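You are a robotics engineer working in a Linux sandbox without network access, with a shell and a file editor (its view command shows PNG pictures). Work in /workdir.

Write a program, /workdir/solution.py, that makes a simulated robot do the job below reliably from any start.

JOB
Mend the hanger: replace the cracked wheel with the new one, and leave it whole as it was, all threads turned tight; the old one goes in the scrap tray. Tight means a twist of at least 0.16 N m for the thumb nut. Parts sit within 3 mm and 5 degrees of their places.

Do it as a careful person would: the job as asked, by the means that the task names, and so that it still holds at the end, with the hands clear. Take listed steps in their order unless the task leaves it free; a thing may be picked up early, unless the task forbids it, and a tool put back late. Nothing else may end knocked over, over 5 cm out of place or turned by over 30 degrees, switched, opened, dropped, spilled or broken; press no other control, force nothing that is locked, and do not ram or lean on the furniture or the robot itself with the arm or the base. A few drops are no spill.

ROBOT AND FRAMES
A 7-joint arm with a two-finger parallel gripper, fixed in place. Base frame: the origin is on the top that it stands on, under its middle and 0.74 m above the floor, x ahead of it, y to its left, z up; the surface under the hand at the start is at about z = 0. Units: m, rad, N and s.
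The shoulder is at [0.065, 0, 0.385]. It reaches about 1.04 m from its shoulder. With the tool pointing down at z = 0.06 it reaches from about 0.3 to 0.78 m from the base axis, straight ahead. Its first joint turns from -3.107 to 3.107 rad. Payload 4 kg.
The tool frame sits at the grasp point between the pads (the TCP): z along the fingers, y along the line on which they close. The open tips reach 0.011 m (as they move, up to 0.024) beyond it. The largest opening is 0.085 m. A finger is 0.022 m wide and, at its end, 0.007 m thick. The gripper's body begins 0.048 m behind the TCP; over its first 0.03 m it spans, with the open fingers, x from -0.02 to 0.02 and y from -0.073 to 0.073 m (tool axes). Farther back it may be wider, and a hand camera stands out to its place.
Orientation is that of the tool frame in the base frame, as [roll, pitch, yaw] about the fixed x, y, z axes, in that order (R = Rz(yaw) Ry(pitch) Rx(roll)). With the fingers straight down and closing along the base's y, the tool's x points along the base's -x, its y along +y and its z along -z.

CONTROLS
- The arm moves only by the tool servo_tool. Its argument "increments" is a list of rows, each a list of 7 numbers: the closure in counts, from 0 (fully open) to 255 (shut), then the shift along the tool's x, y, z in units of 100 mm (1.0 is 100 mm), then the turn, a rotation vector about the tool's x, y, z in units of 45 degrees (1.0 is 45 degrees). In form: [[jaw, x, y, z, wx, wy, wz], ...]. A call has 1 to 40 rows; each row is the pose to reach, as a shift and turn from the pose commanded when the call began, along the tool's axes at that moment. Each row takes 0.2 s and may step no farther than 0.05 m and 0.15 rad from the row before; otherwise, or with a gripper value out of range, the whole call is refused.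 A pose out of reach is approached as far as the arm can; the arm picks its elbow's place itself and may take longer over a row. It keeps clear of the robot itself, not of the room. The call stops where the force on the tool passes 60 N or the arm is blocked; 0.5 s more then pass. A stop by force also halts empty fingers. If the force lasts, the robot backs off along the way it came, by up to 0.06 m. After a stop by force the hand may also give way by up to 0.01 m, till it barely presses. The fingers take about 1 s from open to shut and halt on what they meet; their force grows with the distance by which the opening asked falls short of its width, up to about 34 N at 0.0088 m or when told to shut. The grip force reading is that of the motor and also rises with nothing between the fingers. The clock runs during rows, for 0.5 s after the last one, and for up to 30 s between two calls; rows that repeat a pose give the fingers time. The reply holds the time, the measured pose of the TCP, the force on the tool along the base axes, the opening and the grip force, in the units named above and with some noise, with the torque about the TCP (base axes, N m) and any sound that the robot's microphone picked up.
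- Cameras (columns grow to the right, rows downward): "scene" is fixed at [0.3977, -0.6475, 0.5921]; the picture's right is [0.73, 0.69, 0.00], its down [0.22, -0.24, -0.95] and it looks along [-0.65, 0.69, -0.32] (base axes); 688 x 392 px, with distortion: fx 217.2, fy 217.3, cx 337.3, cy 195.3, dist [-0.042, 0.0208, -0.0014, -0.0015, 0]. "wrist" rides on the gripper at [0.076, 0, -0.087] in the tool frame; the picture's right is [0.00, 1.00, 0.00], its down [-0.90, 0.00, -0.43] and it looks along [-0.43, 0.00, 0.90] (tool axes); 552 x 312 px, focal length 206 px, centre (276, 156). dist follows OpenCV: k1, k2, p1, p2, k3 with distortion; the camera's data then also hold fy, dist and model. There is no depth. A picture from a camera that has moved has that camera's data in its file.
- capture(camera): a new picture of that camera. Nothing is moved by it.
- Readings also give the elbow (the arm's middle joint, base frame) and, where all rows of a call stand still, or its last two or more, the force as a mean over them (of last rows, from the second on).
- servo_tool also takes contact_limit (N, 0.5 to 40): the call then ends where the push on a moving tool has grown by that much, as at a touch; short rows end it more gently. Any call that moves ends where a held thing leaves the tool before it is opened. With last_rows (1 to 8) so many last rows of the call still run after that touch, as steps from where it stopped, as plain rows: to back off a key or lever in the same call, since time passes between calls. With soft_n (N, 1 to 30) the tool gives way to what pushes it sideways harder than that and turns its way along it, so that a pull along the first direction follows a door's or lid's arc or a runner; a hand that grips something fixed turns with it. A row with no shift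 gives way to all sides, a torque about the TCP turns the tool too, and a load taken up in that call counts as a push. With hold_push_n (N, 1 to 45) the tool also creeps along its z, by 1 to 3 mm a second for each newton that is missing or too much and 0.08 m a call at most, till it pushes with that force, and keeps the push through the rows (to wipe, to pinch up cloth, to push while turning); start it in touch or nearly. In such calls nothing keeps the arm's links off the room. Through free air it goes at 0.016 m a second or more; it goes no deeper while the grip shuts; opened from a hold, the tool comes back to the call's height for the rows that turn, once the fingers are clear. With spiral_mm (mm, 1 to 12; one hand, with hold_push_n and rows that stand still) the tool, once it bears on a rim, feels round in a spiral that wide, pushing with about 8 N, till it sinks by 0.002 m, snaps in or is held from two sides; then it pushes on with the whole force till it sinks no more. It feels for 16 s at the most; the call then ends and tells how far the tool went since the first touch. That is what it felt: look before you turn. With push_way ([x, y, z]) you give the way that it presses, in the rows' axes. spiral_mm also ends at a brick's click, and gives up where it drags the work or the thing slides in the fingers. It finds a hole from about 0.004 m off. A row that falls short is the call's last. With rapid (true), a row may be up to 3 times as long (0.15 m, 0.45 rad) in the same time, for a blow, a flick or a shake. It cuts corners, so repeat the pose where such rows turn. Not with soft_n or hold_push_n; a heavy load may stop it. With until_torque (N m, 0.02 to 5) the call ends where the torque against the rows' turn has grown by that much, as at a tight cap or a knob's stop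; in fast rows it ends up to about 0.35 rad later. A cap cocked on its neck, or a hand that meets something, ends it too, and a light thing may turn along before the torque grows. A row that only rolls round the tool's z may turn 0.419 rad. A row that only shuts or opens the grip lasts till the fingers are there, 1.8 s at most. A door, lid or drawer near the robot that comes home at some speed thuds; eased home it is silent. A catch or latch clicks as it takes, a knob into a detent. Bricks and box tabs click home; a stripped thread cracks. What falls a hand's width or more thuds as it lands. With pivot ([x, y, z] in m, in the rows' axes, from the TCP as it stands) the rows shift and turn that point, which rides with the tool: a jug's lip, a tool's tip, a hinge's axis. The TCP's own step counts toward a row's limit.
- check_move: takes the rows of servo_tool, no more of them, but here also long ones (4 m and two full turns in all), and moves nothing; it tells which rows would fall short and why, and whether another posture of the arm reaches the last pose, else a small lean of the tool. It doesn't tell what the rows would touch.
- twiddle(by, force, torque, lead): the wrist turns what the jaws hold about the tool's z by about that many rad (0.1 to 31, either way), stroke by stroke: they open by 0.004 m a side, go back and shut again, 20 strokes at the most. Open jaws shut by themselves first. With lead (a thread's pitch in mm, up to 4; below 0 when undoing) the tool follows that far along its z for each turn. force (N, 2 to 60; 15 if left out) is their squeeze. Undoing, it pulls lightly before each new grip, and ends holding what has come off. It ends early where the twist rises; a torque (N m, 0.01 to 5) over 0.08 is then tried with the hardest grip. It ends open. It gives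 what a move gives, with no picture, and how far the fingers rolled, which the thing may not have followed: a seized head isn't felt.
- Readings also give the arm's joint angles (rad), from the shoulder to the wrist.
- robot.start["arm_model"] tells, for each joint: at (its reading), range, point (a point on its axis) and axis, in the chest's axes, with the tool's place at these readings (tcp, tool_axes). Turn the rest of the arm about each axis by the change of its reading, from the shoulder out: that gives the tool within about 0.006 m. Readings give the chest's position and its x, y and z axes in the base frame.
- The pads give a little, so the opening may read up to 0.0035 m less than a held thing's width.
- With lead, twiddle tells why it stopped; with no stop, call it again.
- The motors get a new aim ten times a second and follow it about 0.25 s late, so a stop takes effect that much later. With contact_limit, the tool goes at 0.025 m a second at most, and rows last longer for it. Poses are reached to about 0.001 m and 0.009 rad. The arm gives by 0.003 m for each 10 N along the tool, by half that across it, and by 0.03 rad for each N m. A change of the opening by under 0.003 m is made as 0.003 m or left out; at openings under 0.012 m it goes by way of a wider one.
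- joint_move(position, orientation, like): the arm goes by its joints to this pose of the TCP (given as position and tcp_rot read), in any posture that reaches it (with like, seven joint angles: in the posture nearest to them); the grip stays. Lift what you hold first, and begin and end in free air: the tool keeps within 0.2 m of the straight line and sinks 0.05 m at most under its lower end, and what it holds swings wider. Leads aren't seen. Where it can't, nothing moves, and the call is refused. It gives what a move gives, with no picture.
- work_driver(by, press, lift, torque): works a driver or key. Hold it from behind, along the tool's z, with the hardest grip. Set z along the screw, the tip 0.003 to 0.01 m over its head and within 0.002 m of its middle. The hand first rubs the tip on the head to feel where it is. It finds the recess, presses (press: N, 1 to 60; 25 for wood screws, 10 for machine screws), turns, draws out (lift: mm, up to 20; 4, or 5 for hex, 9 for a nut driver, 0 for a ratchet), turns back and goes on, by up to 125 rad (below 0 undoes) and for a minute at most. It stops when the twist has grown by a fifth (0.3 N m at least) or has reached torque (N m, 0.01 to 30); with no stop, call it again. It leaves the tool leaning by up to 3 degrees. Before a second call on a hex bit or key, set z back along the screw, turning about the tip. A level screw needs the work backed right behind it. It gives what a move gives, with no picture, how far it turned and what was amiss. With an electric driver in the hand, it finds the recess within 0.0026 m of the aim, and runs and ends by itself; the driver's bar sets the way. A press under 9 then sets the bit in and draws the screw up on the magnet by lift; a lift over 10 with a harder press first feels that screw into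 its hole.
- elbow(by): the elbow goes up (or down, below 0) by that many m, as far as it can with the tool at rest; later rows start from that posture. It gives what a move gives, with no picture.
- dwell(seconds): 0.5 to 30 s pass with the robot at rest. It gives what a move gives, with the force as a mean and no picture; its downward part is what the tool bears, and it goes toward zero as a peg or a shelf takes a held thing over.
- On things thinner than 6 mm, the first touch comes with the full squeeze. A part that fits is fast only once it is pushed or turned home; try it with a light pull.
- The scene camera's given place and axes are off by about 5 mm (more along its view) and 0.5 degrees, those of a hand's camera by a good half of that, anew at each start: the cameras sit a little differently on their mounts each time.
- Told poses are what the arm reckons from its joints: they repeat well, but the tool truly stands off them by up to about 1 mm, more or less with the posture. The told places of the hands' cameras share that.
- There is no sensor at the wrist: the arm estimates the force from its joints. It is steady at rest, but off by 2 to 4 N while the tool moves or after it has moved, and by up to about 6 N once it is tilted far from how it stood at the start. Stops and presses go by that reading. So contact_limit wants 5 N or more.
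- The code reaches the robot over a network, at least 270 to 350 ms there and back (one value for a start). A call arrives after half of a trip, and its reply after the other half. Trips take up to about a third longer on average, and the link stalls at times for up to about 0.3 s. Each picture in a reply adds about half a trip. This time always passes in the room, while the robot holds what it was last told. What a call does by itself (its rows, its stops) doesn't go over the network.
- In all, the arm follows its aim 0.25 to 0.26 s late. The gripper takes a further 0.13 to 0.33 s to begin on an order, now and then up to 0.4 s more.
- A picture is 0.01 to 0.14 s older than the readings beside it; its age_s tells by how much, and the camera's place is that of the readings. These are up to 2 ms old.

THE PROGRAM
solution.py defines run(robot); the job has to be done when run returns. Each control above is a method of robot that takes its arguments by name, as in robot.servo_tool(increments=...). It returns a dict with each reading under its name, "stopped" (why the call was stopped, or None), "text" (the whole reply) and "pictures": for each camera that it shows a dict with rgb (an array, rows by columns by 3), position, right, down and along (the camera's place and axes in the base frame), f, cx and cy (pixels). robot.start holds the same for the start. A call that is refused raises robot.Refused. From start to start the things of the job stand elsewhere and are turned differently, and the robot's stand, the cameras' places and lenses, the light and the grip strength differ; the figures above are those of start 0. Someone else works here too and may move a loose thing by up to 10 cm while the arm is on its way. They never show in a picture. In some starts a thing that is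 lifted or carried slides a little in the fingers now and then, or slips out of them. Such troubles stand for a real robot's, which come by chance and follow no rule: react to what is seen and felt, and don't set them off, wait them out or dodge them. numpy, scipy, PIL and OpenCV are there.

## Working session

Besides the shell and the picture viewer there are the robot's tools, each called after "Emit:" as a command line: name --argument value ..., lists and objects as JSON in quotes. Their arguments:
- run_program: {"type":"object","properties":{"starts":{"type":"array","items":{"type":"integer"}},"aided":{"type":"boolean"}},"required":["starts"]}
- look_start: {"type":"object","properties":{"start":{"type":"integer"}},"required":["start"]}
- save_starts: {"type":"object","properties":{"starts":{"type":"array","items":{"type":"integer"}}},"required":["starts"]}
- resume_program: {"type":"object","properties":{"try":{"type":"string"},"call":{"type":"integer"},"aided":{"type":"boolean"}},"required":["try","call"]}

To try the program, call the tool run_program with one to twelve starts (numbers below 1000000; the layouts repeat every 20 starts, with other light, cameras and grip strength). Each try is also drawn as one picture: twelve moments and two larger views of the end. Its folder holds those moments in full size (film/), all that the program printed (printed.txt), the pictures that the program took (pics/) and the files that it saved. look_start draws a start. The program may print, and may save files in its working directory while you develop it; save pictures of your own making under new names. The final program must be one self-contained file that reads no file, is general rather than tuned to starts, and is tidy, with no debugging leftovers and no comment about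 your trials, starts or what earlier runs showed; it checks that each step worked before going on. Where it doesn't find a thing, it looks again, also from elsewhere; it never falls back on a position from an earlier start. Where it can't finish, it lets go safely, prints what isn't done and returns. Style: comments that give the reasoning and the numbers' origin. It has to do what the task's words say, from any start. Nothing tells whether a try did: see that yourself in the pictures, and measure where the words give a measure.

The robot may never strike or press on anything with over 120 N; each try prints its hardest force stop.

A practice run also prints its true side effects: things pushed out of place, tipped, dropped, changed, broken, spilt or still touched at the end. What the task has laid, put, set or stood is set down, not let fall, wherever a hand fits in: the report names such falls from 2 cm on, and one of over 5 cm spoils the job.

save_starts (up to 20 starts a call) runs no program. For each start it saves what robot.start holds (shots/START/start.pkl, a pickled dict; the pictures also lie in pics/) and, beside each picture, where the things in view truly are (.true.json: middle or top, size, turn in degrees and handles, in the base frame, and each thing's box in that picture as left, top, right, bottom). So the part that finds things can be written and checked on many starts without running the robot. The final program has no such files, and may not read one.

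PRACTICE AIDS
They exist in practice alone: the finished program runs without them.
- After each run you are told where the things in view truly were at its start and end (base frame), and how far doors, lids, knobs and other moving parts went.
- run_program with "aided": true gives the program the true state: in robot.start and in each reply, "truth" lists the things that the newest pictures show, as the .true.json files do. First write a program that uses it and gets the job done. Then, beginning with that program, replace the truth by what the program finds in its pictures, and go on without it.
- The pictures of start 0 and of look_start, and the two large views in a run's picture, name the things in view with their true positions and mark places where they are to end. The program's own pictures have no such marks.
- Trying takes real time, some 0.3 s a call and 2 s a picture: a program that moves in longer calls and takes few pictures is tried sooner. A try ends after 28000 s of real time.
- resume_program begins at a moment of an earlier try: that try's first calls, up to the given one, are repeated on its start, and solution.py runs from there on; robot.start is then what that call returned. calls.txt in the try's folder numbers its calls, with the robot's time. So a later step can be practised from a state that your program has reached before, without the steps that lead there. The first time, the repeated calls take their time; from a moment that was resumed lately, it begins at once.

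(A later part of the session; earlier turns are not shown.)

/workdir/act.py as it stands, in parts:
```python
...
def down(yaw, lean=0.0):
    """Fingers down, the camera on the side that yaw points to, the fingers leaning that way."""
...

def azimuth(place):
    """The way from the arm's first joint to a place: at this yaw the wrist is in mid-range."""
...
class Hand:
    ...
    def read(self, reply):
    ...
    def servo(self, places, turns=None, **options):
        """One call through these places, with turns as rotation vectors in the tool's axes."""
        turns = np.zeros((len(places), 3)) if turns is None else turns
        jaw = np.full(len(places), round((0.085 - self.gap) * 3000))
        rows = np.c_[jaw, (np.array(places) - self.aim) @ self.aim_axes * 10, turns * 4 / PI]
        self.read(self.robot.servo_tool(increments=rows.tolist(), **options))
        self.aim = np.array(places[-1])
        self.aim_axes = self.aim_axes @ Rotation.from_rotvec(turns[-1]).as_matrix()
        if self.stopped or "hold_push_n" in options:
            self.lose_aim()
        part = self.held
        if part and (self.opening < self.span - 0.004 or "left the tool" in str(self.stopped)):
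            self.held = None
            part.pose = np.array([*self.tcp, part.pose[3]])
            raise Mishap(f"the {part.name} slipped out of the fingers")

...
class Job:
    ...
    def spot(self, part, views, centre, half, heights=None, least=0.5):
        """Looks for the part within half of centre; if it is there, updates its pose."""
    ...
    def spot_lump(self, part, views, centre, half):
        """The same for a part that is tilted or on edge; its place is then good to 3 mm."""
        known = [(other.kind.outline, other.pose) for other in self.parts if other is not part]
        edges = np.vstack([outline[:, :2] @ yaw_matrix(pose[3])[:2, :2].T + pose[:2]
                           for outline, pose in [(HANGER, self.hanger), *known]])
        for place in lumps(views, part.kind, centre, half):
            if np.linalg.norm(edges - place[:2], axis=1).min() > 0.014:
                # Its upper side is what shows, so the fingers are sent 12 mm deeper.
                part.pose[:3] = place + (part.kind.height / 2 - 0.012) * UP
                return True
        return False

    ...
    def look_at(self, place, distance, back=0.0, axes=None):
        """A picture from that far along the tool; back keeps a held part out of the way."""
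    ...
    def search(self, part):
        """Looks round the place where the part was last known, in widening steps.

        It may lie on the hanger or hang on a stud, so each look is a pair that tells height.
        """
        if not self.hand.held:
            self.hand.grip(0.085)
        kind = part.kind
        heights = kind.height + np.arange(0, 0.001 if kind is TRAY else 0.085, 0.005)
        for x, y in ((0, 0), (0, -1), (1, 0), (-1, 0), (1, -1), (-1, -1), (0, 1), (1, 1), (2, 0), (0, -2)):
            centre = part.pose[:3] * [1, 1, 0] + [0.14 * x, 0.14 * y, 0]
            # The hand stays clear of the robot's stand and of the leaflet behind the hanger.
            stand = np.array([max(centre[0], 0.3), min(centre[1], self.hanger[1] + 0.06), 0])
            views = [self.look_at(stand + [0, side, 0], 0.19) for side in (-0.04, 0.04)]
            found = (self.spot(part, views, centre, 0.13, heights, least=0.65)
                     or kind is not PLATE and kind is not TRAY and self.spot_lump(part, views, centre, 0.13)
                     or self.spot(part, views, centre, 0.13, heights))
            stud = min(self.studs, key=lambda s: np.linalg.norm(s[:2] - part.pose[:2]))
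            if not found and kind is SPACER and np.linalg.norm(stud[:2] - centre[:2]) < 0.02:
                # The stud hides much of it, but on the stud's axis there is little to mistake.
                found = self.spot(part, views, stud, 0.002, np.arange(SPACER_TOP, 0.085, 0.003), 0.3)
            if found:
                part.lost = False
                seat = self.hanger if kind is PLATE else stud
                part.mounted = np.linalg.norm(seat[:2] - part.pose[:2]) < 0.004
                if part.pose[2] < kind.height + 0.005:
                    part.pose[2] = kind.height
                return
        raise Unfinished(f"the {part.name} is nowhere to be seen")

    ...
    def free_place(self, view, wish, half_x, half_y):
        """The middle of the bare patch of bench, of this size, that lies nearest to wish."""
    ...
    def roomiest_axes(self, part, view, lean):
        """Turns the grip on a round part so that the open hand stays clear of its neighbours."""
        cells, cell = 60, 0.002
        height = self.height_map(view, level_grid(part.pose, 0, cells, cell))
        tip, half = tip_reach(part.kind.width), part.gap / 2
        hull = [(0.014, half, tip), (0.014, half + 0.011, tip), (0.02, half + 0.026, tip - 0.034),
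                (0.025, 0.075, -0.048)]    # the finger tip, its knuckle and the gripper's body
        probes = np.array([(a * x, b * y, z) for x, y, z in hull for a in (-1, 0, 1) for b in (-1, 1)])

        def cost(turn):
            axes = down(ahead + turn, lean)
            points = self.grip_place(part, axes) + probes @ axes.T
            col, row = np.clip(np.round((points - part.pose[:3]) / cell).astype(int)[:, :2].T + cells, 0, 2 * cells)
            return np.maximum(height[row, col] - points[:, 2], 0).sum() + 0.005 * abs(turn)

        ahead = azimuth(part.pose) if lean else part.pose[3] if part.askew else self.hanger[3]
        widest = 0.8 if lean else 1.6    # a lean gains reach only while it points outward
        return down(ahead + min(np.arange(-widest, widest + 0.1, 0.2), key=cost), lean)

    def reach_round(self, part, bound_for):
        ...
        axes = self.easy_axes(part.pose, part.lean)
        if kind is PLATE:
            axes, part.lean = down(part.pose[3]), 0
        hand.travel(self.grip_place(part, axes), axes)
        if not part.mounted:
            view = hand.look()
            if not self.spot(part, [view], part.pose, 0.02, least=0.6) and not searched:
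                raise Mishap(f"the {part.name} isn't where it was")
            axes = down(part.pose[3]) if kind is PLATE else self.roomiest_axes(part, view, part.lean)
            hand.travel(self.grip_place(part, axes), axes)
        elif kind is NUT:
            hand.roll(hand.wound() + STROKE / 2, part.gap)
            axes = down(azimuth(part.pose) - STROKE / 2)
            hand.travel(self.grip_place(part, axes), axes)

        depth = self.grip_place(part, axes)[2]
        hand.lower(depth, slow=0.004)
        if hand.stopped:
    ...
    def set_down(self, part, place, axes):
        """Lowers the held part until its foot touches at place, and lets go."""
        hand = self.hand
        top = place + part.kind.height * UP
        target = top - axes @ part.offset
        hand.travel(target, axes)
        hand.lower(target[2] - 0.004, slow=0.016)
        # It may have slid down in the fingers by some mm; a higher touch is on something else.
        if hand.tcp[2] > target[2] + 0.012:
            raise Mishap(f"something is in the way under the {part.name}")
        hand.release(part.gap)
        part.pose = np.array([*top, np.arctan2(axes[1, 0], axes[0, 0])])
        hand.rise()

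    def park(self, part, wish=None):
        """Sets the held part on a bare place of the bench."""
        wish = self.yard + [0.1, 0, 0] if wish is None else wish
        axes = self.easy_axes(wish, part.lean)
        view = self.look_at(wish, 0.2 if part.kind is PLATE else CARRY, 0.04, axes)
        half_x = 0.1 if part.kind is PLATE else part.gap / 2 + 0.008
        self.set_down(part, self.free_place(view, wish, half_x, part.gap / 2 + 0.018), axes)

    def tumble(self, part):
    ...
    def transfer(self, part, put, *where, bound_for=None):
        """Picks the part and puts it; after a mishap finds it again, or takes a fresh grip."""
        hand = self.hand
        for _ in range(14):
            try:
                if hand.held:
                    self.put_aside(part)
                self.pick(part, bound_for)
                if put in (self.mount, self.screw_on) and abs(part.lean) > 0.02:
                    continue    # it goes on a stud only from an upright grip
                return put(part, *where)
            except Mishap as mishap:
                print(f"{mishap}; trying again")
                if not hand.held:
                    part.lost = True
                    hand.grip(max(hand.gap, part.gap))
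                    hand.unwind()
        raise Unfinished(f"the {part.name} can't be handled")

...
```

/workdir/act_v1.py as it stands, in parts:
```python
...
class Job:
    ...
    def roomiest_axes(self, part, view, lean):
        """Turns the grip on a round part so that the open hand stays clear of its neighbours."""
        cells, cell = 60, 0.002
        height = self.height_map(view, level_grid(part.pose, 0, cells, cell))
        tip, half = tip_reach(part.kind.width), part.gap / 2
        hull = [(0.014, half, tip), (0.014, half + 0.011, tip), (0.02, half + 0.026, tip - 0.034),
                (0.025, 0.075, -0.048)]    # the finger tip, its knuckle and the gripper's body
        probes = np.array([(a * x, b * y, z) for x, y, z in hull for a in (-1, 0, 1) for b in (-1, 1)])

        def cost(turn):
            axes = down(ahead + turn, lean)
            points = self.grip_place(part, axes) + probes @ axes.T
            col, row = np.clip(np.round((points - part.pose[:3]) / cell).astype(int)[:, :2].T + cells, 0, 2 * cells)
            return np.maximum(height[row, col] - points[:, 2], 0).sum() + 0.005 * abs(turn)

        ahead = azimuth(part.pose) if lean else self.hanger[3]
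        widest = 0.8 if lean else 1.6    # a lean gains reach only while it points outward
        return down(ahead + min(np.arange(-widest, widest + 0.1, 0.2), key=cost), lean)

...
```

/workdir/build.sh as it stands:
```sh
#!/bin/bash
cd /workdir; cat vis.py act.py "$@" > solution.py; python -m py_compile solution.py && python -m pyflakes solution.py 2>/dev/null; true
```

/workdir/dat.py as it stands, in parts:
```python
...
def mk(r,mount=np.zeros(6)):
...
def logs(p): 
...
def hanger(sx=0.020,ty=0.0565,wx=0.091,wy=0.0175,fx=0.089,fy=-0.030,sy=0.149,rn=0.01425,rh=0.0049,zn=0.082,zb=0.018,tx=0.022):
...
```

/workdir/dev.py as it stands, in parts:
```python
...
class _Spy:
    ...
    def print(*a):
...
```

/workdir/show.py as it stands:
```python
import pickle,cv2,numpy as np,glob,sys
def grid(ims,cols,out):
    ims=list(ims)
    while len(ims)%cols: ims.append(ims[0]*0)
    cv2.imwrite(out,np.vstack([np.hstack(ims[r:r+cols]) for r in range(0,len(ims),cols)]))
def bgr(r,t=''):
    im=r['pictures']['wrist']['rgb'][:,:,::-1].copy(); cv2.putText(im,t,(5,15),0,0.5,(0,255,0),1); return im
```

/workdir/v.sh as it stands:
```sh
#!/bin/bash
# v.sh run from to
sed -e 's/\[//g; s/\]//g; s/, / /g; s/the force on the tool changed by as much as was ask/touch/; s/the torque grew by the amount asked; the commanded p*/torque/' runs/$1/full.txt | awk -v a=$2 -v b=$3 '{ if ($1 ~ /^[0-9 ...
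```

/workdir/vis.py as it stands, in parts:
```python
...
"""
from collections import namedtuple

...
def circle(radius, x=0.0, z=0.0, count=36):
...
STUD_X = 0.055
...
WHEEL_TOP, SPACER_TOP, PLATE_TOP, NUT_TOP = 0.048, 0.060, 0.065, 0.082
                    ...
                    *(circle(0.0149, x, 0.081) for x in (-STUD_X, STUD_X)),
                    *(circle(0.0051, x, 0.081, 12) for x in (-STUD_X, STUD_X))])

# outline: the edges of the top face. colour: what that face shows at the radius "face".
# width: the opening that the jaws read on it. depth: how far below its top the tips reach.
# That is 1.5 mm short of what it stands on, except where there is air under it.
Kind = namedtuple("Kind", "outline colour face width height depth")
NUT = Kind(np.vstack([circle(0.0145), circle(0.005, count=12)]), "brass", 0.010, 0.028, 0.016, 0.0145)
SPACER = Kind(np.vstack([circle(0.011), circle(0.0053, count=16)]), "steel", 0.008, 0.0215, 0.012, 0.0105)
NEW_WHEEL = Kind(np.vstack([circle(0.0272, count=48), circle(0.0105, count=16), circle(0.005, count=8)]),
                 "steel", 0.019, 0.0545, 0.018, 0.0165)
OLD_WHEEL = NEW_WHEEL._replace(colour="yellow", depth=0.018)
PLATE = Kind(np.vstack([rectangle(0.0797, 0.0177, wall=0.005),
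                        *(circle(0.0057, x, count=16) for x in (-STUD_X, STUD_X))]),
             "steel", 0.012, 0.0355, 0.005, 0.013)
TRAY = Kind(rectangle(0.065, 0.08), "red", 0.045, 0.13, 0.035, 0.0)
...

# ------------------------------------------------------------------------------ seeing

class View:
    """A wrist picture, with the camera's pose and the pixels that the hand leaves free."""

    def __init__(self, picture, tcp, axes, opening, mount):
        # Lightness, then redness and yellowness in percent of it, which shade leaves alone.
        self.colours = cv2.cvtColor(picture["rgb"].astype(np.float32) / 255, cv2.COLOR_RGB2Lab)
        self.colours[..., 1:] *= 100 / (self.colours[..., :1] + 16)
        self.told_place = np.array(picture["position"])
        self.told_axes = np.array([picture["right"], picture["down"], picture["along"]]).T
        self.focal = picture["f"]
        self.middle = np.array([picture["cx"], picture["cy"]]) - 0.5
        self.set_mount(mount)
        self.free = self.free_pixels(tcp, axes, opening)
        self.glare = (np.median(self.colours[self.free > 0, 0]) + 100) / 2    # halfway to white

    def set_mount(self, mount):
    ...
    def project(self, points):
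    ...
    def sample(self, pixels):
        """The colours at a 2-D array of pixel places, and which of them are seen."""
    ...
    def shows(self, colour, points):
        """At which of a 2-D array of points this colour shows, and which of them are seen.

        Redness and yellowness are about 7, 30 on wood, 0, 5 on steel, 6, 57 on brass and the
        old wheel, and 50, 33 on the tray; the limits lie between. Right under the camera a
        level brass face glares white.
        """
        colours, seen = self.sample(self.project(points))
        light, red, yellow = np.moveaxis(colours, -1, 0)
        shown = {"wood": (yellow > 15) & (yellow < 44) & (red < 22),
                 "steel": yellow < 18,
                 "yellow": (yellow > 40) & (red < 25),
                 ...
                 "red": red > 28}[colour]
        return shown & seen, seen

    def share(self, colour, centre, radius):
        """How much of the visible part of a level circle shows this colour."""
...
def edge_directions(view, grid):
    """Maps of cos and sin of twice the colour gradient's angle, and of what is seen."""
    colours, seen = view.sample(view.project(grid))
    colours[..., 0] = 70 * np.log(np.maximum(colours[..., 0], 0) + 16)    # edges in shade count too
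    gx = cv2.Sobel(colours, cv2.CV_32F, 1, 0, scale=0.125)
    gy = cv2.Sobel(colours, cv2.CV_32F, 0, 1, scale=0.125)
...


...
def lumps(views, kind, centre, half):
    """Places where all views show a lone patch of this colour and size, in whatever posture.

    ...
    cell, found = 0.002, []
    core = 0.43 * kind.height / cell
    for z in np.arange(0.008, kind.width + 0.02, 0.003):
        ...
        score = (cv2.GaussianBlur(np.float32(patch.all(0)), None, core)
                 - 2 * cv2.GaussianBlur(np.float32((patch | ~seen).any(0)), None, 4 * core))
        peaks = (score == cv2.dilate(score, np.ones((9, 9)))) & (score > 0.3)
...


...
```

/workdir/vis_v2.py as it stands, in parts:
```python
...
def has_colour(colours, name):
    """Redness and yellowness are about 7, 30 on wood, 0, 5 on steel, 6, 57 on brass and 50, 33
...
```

```bash
cd /workdir && python - <<'E'
s=open('vis.py').read()
s=s.replace('''        self.colours[..., 1:] *= 100 / (self.colours[..., :1] + 16)
''','''        self.colours[..., 1:] *= 100 / (self.colours[..., :1] + 16)
        # The bench fills most of each picture, so it serves to take out the colour cast.
        woody = self.colours[(np.abs(self.colours[..., 1:] - BENCH[1:]) < (17, 14)).all(2)]
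        bench = np.median(np.vstack([woody, BENCH]), axis=0)
        self.colours[..., 1:] += BENCH[1:] - bench[1:]
        self.glare = (bench[0] + 100) / 2    # halfway from its lightness to white
''')
s=s.replace('''        self.glare = (np.median(self.colours[self.free > 0, 0]) + 100) / 2    # halfway to white
''','')
s=s.replace('''# ------------------------------------------------------------------------------ seeing

''','''# ------------------------------------------------------------------------------ seeing

BENCH = np.array([75.0, 7.0, 28.0])    # its lightness, redness and yellowness in neutral light


''')
old=s[s.index('        Redness and yellowness are about'):s.index('        return shown & seen, seen')]
s=s.replace(old,'''        Yellowness is 28 on the bench, 39 on the hanger's board, 4 on steel and the new wheel,
        and 56 on brass and the old wheel; redness is 50 on the tray. The limits lie between.
        Right under the camera a level brass face glares white.
        """
        colours, seen = self.sample(self.project(points))
        light, red, yellow = np.moveaxis(colours, -1, 0)
        shown = {"wood": (yellow > 16) & (yellow < 45) & (red < 22),
                 "steel": yellow < 16,
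                 "yellow": (yellow > 45) & (red < 25),
                 "brass": ((yellow > 45) & (red < 25)) | (light > self.glare),
                 "red": red > 28}[colour]
''')
s=s.replace("core = 0.43 * kind.height / cell","core, around = 0.43 * kind.height / cell, kind.width / cell")
s=s.replace("None, 4 * core))","None, around))")
open('vis.py','w').write(s)
E
cat > t21.py <<'E'
from dat import *
import vis_v2
cv2.setNumThreads(1)
KS={'thumb nut':NUT,'steel spacer':SPACER,'wheel':NEW_WHEEL,'cracked wheel':OLD_WHEEL}
sh={n:[] for n in KS}; res={n:[] for n in KS}; false={n:[] for n in KS}; diff=[]
for d,L in logs('runs/01[3789]_*'):
    for r in [r for r in L if 'search' not in r['tag'] and r['hanger'] is not None][5:]:
        v=mk(r,r['mount'])
        for t in r['truth']:
            if t['name'] in KS and t['tilt']<10 and np.linalg.norm(np.array(t['centre'])[:2]-r['arm']['position'][:2])<0.07 and (t['centre'][2]<0.016 or t['name']=='thumb nut') and not ('plate' in r['tag']):
                k=KS[t['name']]; p=np.array(t['centre'])+[0,0,k.height/2]
                s_,seen=v.shows(k.colour,circle(k.face)[None,:,:3]+p)
                if seen.mean()>0.5 and not any(u['name']=='hanger cover plate' and u['centre'][2]>p[2] and np.linalg.norm(np.array(u['centre'])[:2]-p[:2])<0.09 for u in r['truth']): sh[t['name']].append((round(v.share(k.colour,p,k.face),2),d[-12:],r['n'],r['tag'][-20:]))
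    S=[r for r in L if 'search' in r['tag']]; seenk=set()
    for a,b in zip(S[::2],S[1::2]):
        c=(np.array(a['arm']['position'])+b['arm']['position'])/2
        if a['arm']['grip_width']<0.08 or abs(a['arm']['tcp_rot'][1])>0.05: continue
        ALL=list({(t['name'],tuple(t['centre'])):t for t in a['truth']+b['truth'] if 'centre' in t}.values()); V=None
        for n,k in KS.items():
            odd=[t for t in ALL if t['name']==n and 10<t['tilt']<170 and np.abs(np.array(t['centre'])[:2]-c[:2]).max()<0.125]
            key=(n,tuple(np.round(c/0.02)))
            if not odd or key in seenk: continue
            seenk.add(key); V=V or [mk(r,r['mount']) for r in (a,b)]
            P=lumps(V,k,c,0.13); e=[(p-odd[0]['centre'])*1000 for p in P]; e=[x for x in e if np.hypot(*x[:2])<20]
            res[n].append((d[-3:],odd[0]['tilt'],np.round(e[0]).astype(int).tolist() if e else 'MISS '+str(np.round((np.array(odd[0]['centre'])-a['hanger'][:3])*1000).astype(int).tolist())))
            for p in P:
                t=min(ALL,key=lambda t:np.linalg.norm((np.array(t['centre'])-p)[:2]))
                if not(t['name']==n and np.linalg.norm((np.array(t['centre'])-p)[:2])<0.02): false[n].append((d[-3:],t['name'][-7:],*np.round((p-a['hanger'][:3])*100).astype(int).tolist()[:2]))
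for n in KS:
    print(n,len(sh[n]),sorted(sh[n])[:4]); print('  ',res[n]); print('   false',sorted(set(false[n])))
E
time python t21.py
```

```text
thumb nut 344 [(np.float64(0.0), '018_start318', 250, 'pick/look'), (np.float64(0.15), '019_start322', 450, 'de/park/look_at/look'), (np.float64(0.31), '019_start322', 239, 'park/look_at/look'), (np.float64(0.39), '019_start322', 221, 'park/look_at/look')]
   [('314', 24, [-3, -2, -3]), ('317', 23, [1, -1, 6]), ('317', 23, [1, -2, 3]), ('317', 23, [1, -1, 3]), ('318', 39, [1, -1, 2]), ('319', 90, [1, -1, 9]), ('320', 90, [1, 1, 0]), ('320', 90, [0, 2, 3]), ('320', 90, 'MISS [105, -43, 26]'), ('320', 90, [1, 3, 3]), ('313', 90, 'MISS [9, -134, 14]'), ('313', 90, [1, 1, 0]), ('313', 90, [0, 0, 3]), ('313', 90, [0, 1, 0]), ('313', 90, [-1, -1, 0]), ('313', 35, 'MISS [-127, 121, 12]'), ('313', 90, [1, -1, 3]), ('314', 90, 'MISS [63, -223, 14]'), ('314', 90, [-2, 0, -6]), ('314', 90, [0, 0, 3]), ('314', 90, [-6, -7, -6]), ('315', 90, [0, 1, 0]), ('318', 90, [0, -1, 3]), ('318', 90, [0, -1, 3]), ('318', 90, [4, 1, 3]), ('318', 90, [2, 0, 0]), ('318', 90, [2, 0, 6]), ('318', 90, [0, 0, 6]), ('319', 90, [0, 1, 0]), ('319', 90, [-2, 1, 3]), ('319', 90, [0, -1, 0]), ('321', 90, [2, 0, 6]), ('321', 90, 'MISS [89, 60, 26]'), ('321', 142, [-1, 1, -1]), ('321', 90, [3, -1, 0]), ('321', 90, [1, -4, -3]), ('321', 90, 'MISS [138, -116, 14]'), ('321', 90, 'MISS [138, -116, 14]'), ('321', 90, [-3, 3, 0]), ('321', 90, 'MISS [137, -114, 14]'), ('321', 90, [1, 0, 6]), ('323', 90, [4, 0, 3]), ('323', 90, [5, 0, 9]), ('323', 90, [4, -2, 3]), ('323', 90, [4, -1, 0]), ('323', 90, [5, -2, 6]), ('330', 90, [0, -2, -3])]
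   false [('313', 'wheel', 5, -1), ('313', 'wheel', 6, -1), ('313', 'wheel', 7, -1), ('314', ' spacer', 5, -1), ('314', ' spacer', 6, -1), ('314', 'd wheel', 5, -2), ('314', 'd wheel', 6, -2), ('318', ' spacer', 6, 0), ('319', 'd wheel', 5, -1), ('319', 'd wheel', 6, -1), ('323', 'd wheel', 5, -1), ('323', 'd wheel', 6, -2), ('323', 'd wheel', 6, -1), ('323', 'd wheel', 7, -2), ('323', 'd wheel', 7, -1), ('323', 'wheel', 23, -1)]
steel spacer 95 [(np.float64(1.0), '013_start119', 160, 'pick/look'), (np.float64(1.0), '013_start119', 172, 'pick/look'), (np.float64(1.0), '013_start119', 176, 'pick/look'), (np.float64(1.0), '013_start230', 162, 'pick/look')]
   [('321', 90, [0, 0, 7]), ('321', 90, [-1, -2, 4]), ('321', 90, [-1, 0, 4]), ('321', 90, [-1, -1, 4]), ('321', 90, [0, -1, 7]), ('313', 90, [-2, 0, 1]), ('315', 90, [-2, -1, 1]), ('315', 90, 'MISS [89, -120, 10]'), ('315', 90, 'MISS [89, -120, 10]'), ('315', 90, [1, -2, 7]), ('315', 90, [-1, -2, 4]), ('315', 90, 'MISS [89, -120, 10]'), ('321', 90, [0, 0, 4]), ('321', 90, [2, -2, 7]), ('322', 90, [5, 0, 7]), ('322', 90, [5, -1, 4]), ('322', 90, [-1, -2, 4]), ('322', 90, [-3, -1, 4]), ('322', 90, [0, -1, 4]), ('322', 90, 'MISS [218, -85, 10]'), ('322', 90, 'MISS [218, -85, 10]'), ('322', 90, [-1, -1, 7]), ('322', 90, [-2, 0, 1]), ('322', 90, [-3, -1, 4]), ('322', 90, [-1, -1, 4]), ('322', 90, [3, -1, 10]), ('322', 90, [1, 0, 7])]
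   false [('315', 'd wheel', 8, -2), ('315', 'd wheel', 9, -2), ('321', 'umb nut', 3, -13), ('321', 'umb nut', 4, -13), ('321', 'wheel', 7, -2), ('321', 'wheel', 8, -2), ('322', 'ap tray', 27, -11), ('322', 'd wheel', 24, -8), ('322', 'd wheel', 25, -8), ('322', 'd wheel', 26, -9), ('322', 'd wheel', 26, -8), ('322', 'd wheel', 27, -9), ('322', 'd wheel', 27, -8), ('322', 'd wheel', 28, -11), ('322', 'd wheel', 28, -10), ('322', 'd wheel', 28, -8), ('322', 'd wheel', 28, -7), ('322', 'd wheel', 29, -9), ('322', 'd wheel', 30, -9), ('322', 'd wheel', 30, -8), ('322', 'd wheel', 31, -9), ('322', 'wheel', 8, -2)]
wheel 93 [(np.float64(0.44), '018_start315', 192, 'scrap/look_at/look'), (np.float64(0.61), '017_start303', 141, 'scrap/look_at/look'), (np.float64(1.0), '013_start119', 146, 'pick/look'), (np.float64(1.0), '013_start119', 150, 'pick/look')]
   [('315', 20, [13, -6, 5]), ('320', 48, 'MISS [-14, 9, 44]'), ('320', 38, 'MISS [-9, 17, 41]')]
   false [('315', 'umb nut', 2, -13), ('320', ' spacer', 7, -1), ('320', 'r plate', 14, -13), ('320', 'umb nut', 5, -13), ('320', 'umb nut', 8, -13), ('320', 'umb nut', 9, -13)]
cracked wheel 40 [(np.float64(0.83), '019_start314', 384, 'scrap/look_at/look'), (np.float64(0.89), '017_start305', 147, 'scrap/look_at/look'), (np.float64(0.89), '017_start307', 147, 'scrap/look_at/look'), (np.float64(0.89), '017_start311', 160, 'scrap/look_at/look')]
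   [('317', 16, [-17, 9, 10]), ('319', 90, [-4, -5, 10]), ('319', 90, [-5, 0, 4])]
   false [('317', 'd wheel', 11, 5), ('317', 'd wheel', 15, 4)]
real	0m25.162s
user	0m24.710s
sys	0m0.504s
```

```bash
cd /workdir && python - <<'E'
s=open('act.py').read()
def rep(a,b):
    global s
    assert s.count(a)==1,(s.count(a),a); s=s.replace(a,b)
rep('''            part.pose = np.array([*self.tcp, part.pose[3]])
''','''            part.pose, part.askew = np.array([*self.tcp, part.pose[3]]), 0
''')
rep('''        known = [(other.kind.outline, other.pose) for other in self.parts if other is not part]
''','''        known = [(other.kind.outline, other.pose) for other in self.parts if other not in (part, self.tray)]
''')
rep("min() > 0.014:","min() > part.kind.width / 2:")
old=s[s.index("        for x, y in ((0, 0), (0, -1)"):s.index("            if found:")]
rep(old,'''        steps = ((0, 0), (0, -1), (1, 0), (-1, 0), (1, -1), (-1, -1), (0, 1), (1, 1), (2, 0), (0, -2), (0, 0))
        for count, (x, y) in enumerate(steps):
            centre = part.pose[:3] * [1, 1, 0] + [0.14 * x, 0.14 * y, 0]
            # The hand stays clear of the robot's stand and of the leaflet behind the hanger.
            stand = np.array([max(centre[0], 0.3), min(centre[1], self.hanger[1] + 0.06), 0])
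            views = [self.look_at(stand + [0, side, 0], 0.19) for side in (-0.04, 0.04)]
            for other in self.parts:
                if kind is SPACER and other.kind in (NEW_WHEEL, OLD_WHEEL) and not other.mounted:
                    self.spot(other, views, centre, 0.15)    # lest its hub be taken for the spacer
            found = (self.spot(part, views, centre, 0.13, heights, least=0.65)
                     or kind not in (PLATE, TRAY) and self.spot_lump(part, views, centre, 0.13)
                     or self.spot(part, views, centre, 0.13, heights))
            stud = min(self.studs, key=lambda s: np.linalg.norm(s[:2] - part.pose[:2]))
            # A stud hides much of a spacer, so there a weak match has to do, and the fingers
            # will tell. If they have just missed it there, that guess comes last.
            if (not found and kind is SPACER and np.linalg.norm(stud[:2] - centre[:2]) < 0.02
                    and (count or not part.mounted)):
                found = self.spot(part, views, stud, 0.002, np.arange(SPACER_TOP, 0.085, 0.003), 0.3)
''')
rep('''        colours, seen = view.sample(view.project(grid))
        height = np.where(has_colour(cv2.blur(colours, (3, 3)), "wood") & seen, 0, TRAY.height)
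''','''        bare = cv2.medianBlur(np.uint8(view.shows("wood", grid)[0]), 3)
        height = np.where(bare, 0, TRAY.height)
''')
rep("ahead = azimuth(part.pose) if lean else part.pose[3] if part.askew else self.hanger[3]","ahead = azimuth(part.pose) if lean else self.hanger[3]")
rep('''            axes = down(part.pose[3]) if kind is PLATE else self.roomiest_axes(part, view, part.lean)
''','''            if kind is PLATE or part.askew:    # set down askew, it has room, and the way matters
                axes, part.lean = down(part.pose[3]), 0
            else:
                axes = self.roomiest_axes(part, view, part.lean)
''')
rep('''        if hand.tcp[2] > target[2] + 0.012:
''','''        if hand.tcp[2] > target[2] + 0.012 and not part.askew:
''')
rep('''        half_x = 0.1 if part.kind is PLATE else part.gap / 2 + 0.008
        self.set_down(part, self.free_place(view, wish, half_x, part.gap / 2 + 0.018), axes)
''','''        half_y = part.gap / 2 + 0.018    # room for the open fingers
        half_x = 0.1 if part.kind is PLATE else half_y if part.askew else half_y - 0.01
        self.set_down(part, self.free_place(view, wish, half_x, half_y), axes)
''')
rep("for _ in range(14):","for _ in range(20):")
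open('act.py','w').write(s)
s=open('vis.py').read()
old=s[s.index('# outline: the edges of the top face'):s.index('NUT = Kind')]
s=s.replace(old,'''@dataclass(eq=False)
class Kind:
    outline: np.ndarray    # the edges of the top face
    colour: str            # what that face shows
    face: float            # at this radius
    width: float           # the opening that the jaws read on it
    height: float
    depth: float           # of the finger tips under its top: 1.5 mm short of what it stands on


''')
s=s.replace('from collections import namedtuple','from dataclasses import dataclass, replace')
s=s.replace('OLD_WHEEL = NEW_WHEEL._replace(colour="yellow", depth=0.018)','OLD_WHEEL = replace(NEW_WHEEL, colour="yellow", depth=0.018)    # on its stud there is air under it')
s=s.replace("for x in (-STUD_X, STUD_X))])\n\n@dataclass","for x in (-STUD_X, STUD_X))])\n\n\n@dataclass")
open('vis.py','w').write(s)
E
sed -n 78,110p vis.py; ./build.sh dev.py drop.py; ./v.sh 018_start318 246 252 200
```

```text
                    *(circle(0.0149, x, 0.081) for x in (-STUD_X, STUD_X)),
                    *(circle(0.0051, x, 0.081, 12) for x in (-STUD_X, STUD_X))])


@dataclass(eq=False)
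class Kind:
    outline: np.ndarray    # the edges of the top face
    colour: str            # what that face shows
    face: float            # at this radius
    width: float           # the opening that the jaws read on it
    height: float
    depth: float           # of the finger tips under its top: 1.5 mm short of what it stands on


NUT = Kind(np.vstack([circle(0.0145), circle(0.005, count=12)]), "brass", 0.010, 0.028, 0.016, 0.0145)
SPACER = Kind(np.vstack([circle(0.011), circle(0.0053, count=16)]), "steel", 0.008, 0.0215, 0.012, 0.0105)
NEW_WHEEL = Kind(np.vstack([circle(0.0272, count=48), circle(0.0105, count=16), circle(0.005, count=8)]),
                 "steel", 0.019, 0.0545, 0.018, 0.0165)
OLD_WHEEL = replace(NEW_WHEEL, colour="yellow", depth=0.018)    # on its stud there is air under it
PLATE = Kind(np.vstack([rectangle(0.0797, 0.0177, wall=0.005),
                        *(circle(0.0057, x, count=16) for x in (-STUD_X, STUD_X))]),
             "steel", 0.012, 0.0355, 0.005, 0.013)
TRAY = Kind(rectangle(0.065, 0.08), "red", 0.045, 0.13, 0.035, 0.0)
TRAY_FLOOR = 0.004


# ------------------------------------------------------------------------------ seeing

BENCH = np.array([75.0, 7.0, 28.0])    # its lightness, redness and yellowness in neutral light


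class View:
    """A wrist picture, with the camera's pose and the pixels that the hand leaves free."""
246 PIC 33 pick/look
   match (0.76 438 26 17 387) (0.5 423 19 17 387)
   spot cover plate True 438.5 25.1 17.1 396.8
247 629s pick/travel/move 2 p 438.4 24.6 124.2 r -0.002 0.394 F -0.4 -0.6 1.5 Tz 0.14 w 56.0 gf 0
248 634s pick/lower 21 cont=10 p 439.3 24.6 27.4 r -0.002 0.394 F 1.1 -0.1 2.4 Tz 0.06 w 56.0 gf 0 <ver plate 438 25 13 23 t10>
249 636s pick/grip 1 p 438.9 25.2 27.5 r -0.002 0.393 F 0.7 0.3 3.0 Tz 0.08 w 36.4 gf 40 <ver plate 438 26 13 23 t10>
250 PIC 34 pick/look
   match (0.55 439 25 17 397) (0.47 434 23 17 397)
   spot cover plate True 439.1 24.3 17.1 401.6
251 642s pick/rise/move 4 cont=25 p 438.8 25.1 124.9 r -0.004 0.393 F -0.8 0.2 -1.0 Tz -0.13 w 36.0 gf 40 <ver plate 438 25 111 23 t10>
   DROP cover plate 373. 111. 125.
252 646s mount/slide_on/travel/move 5 p 350.8 139.8 125.4 r 0.002 0.0 F 0.2 -0.2 0.7 Tz 0.02 w 0.0 gf 32
## the cover plate slipped out of the fingers; trying again
```

```bash
cd /workdir && python - <<'E'
s=open('vis.py').read()
old=s[s.index('@dataclass(eq=False)'):s.index('NUT = Kind')]
s=s.replace(old,'''class Kind:
    """What a sort of part looks like and how it is held."""

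    def __init__(self, outline, colour, face, width, height, depth):
        self.outline = outline                   # the edges of its top face
        self.colour, self.face = colour, face    # what that face shows, and at which radius
        self.width, self.height = width, height  # the width is what the jaws read on it
        # How far under its top the finger tips reach: 1.5 mm short of what it stands on,
        # except where there is air under it.
        self.depth = depth


''')
s=s.replace('from dataclasses import dataclass, replace\n\n','')
old=s[s.index('NEW_WHEEL = Kind'):s.index('PLATE = Kind')]
s=s.replace(old,'''WHEEL_EDGES = np.vstack([circle(0.0272, count=48), circle(0.0105, count=16), circle(0.005, count=8)])
NEW_WHEEL = Kind(WHEEL_EDGES, "steel", 0.019, 0.0545, 0.018, 0.0165)
OLD_WHEEL = Kind(WHEEL_EDGES, "yellow", 0.019, 0.0545, 0.018, 0.018)
''')
open('vis.py','w').write(s)
E
./build.sh dev.py drop.py; head -16 solution.py
```

```text
"""Replaces the cracked wheel of a two-wheel hanger.

Each of the hanger's two studs carries a spacer, a wheel and a second spacer; a cover plate
spans both, and a thumb nut on each stud clamps the stack. The nuts, the plate, one spacer and
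the cracked wheel come off, the new wheel goes on, and the rest goes back in reverse order.

Things are found by matching their outlines in pictures of the wrist camera. The last half
millimetre of each fit is left to touch. Lengths are in m, heights are above the bench.
"""
import cv2
import numpy as np
from scipy.spatial.transform import Rotation

PI = np.pi
UP = np.array([0.0, 0.0, 1.0])
```

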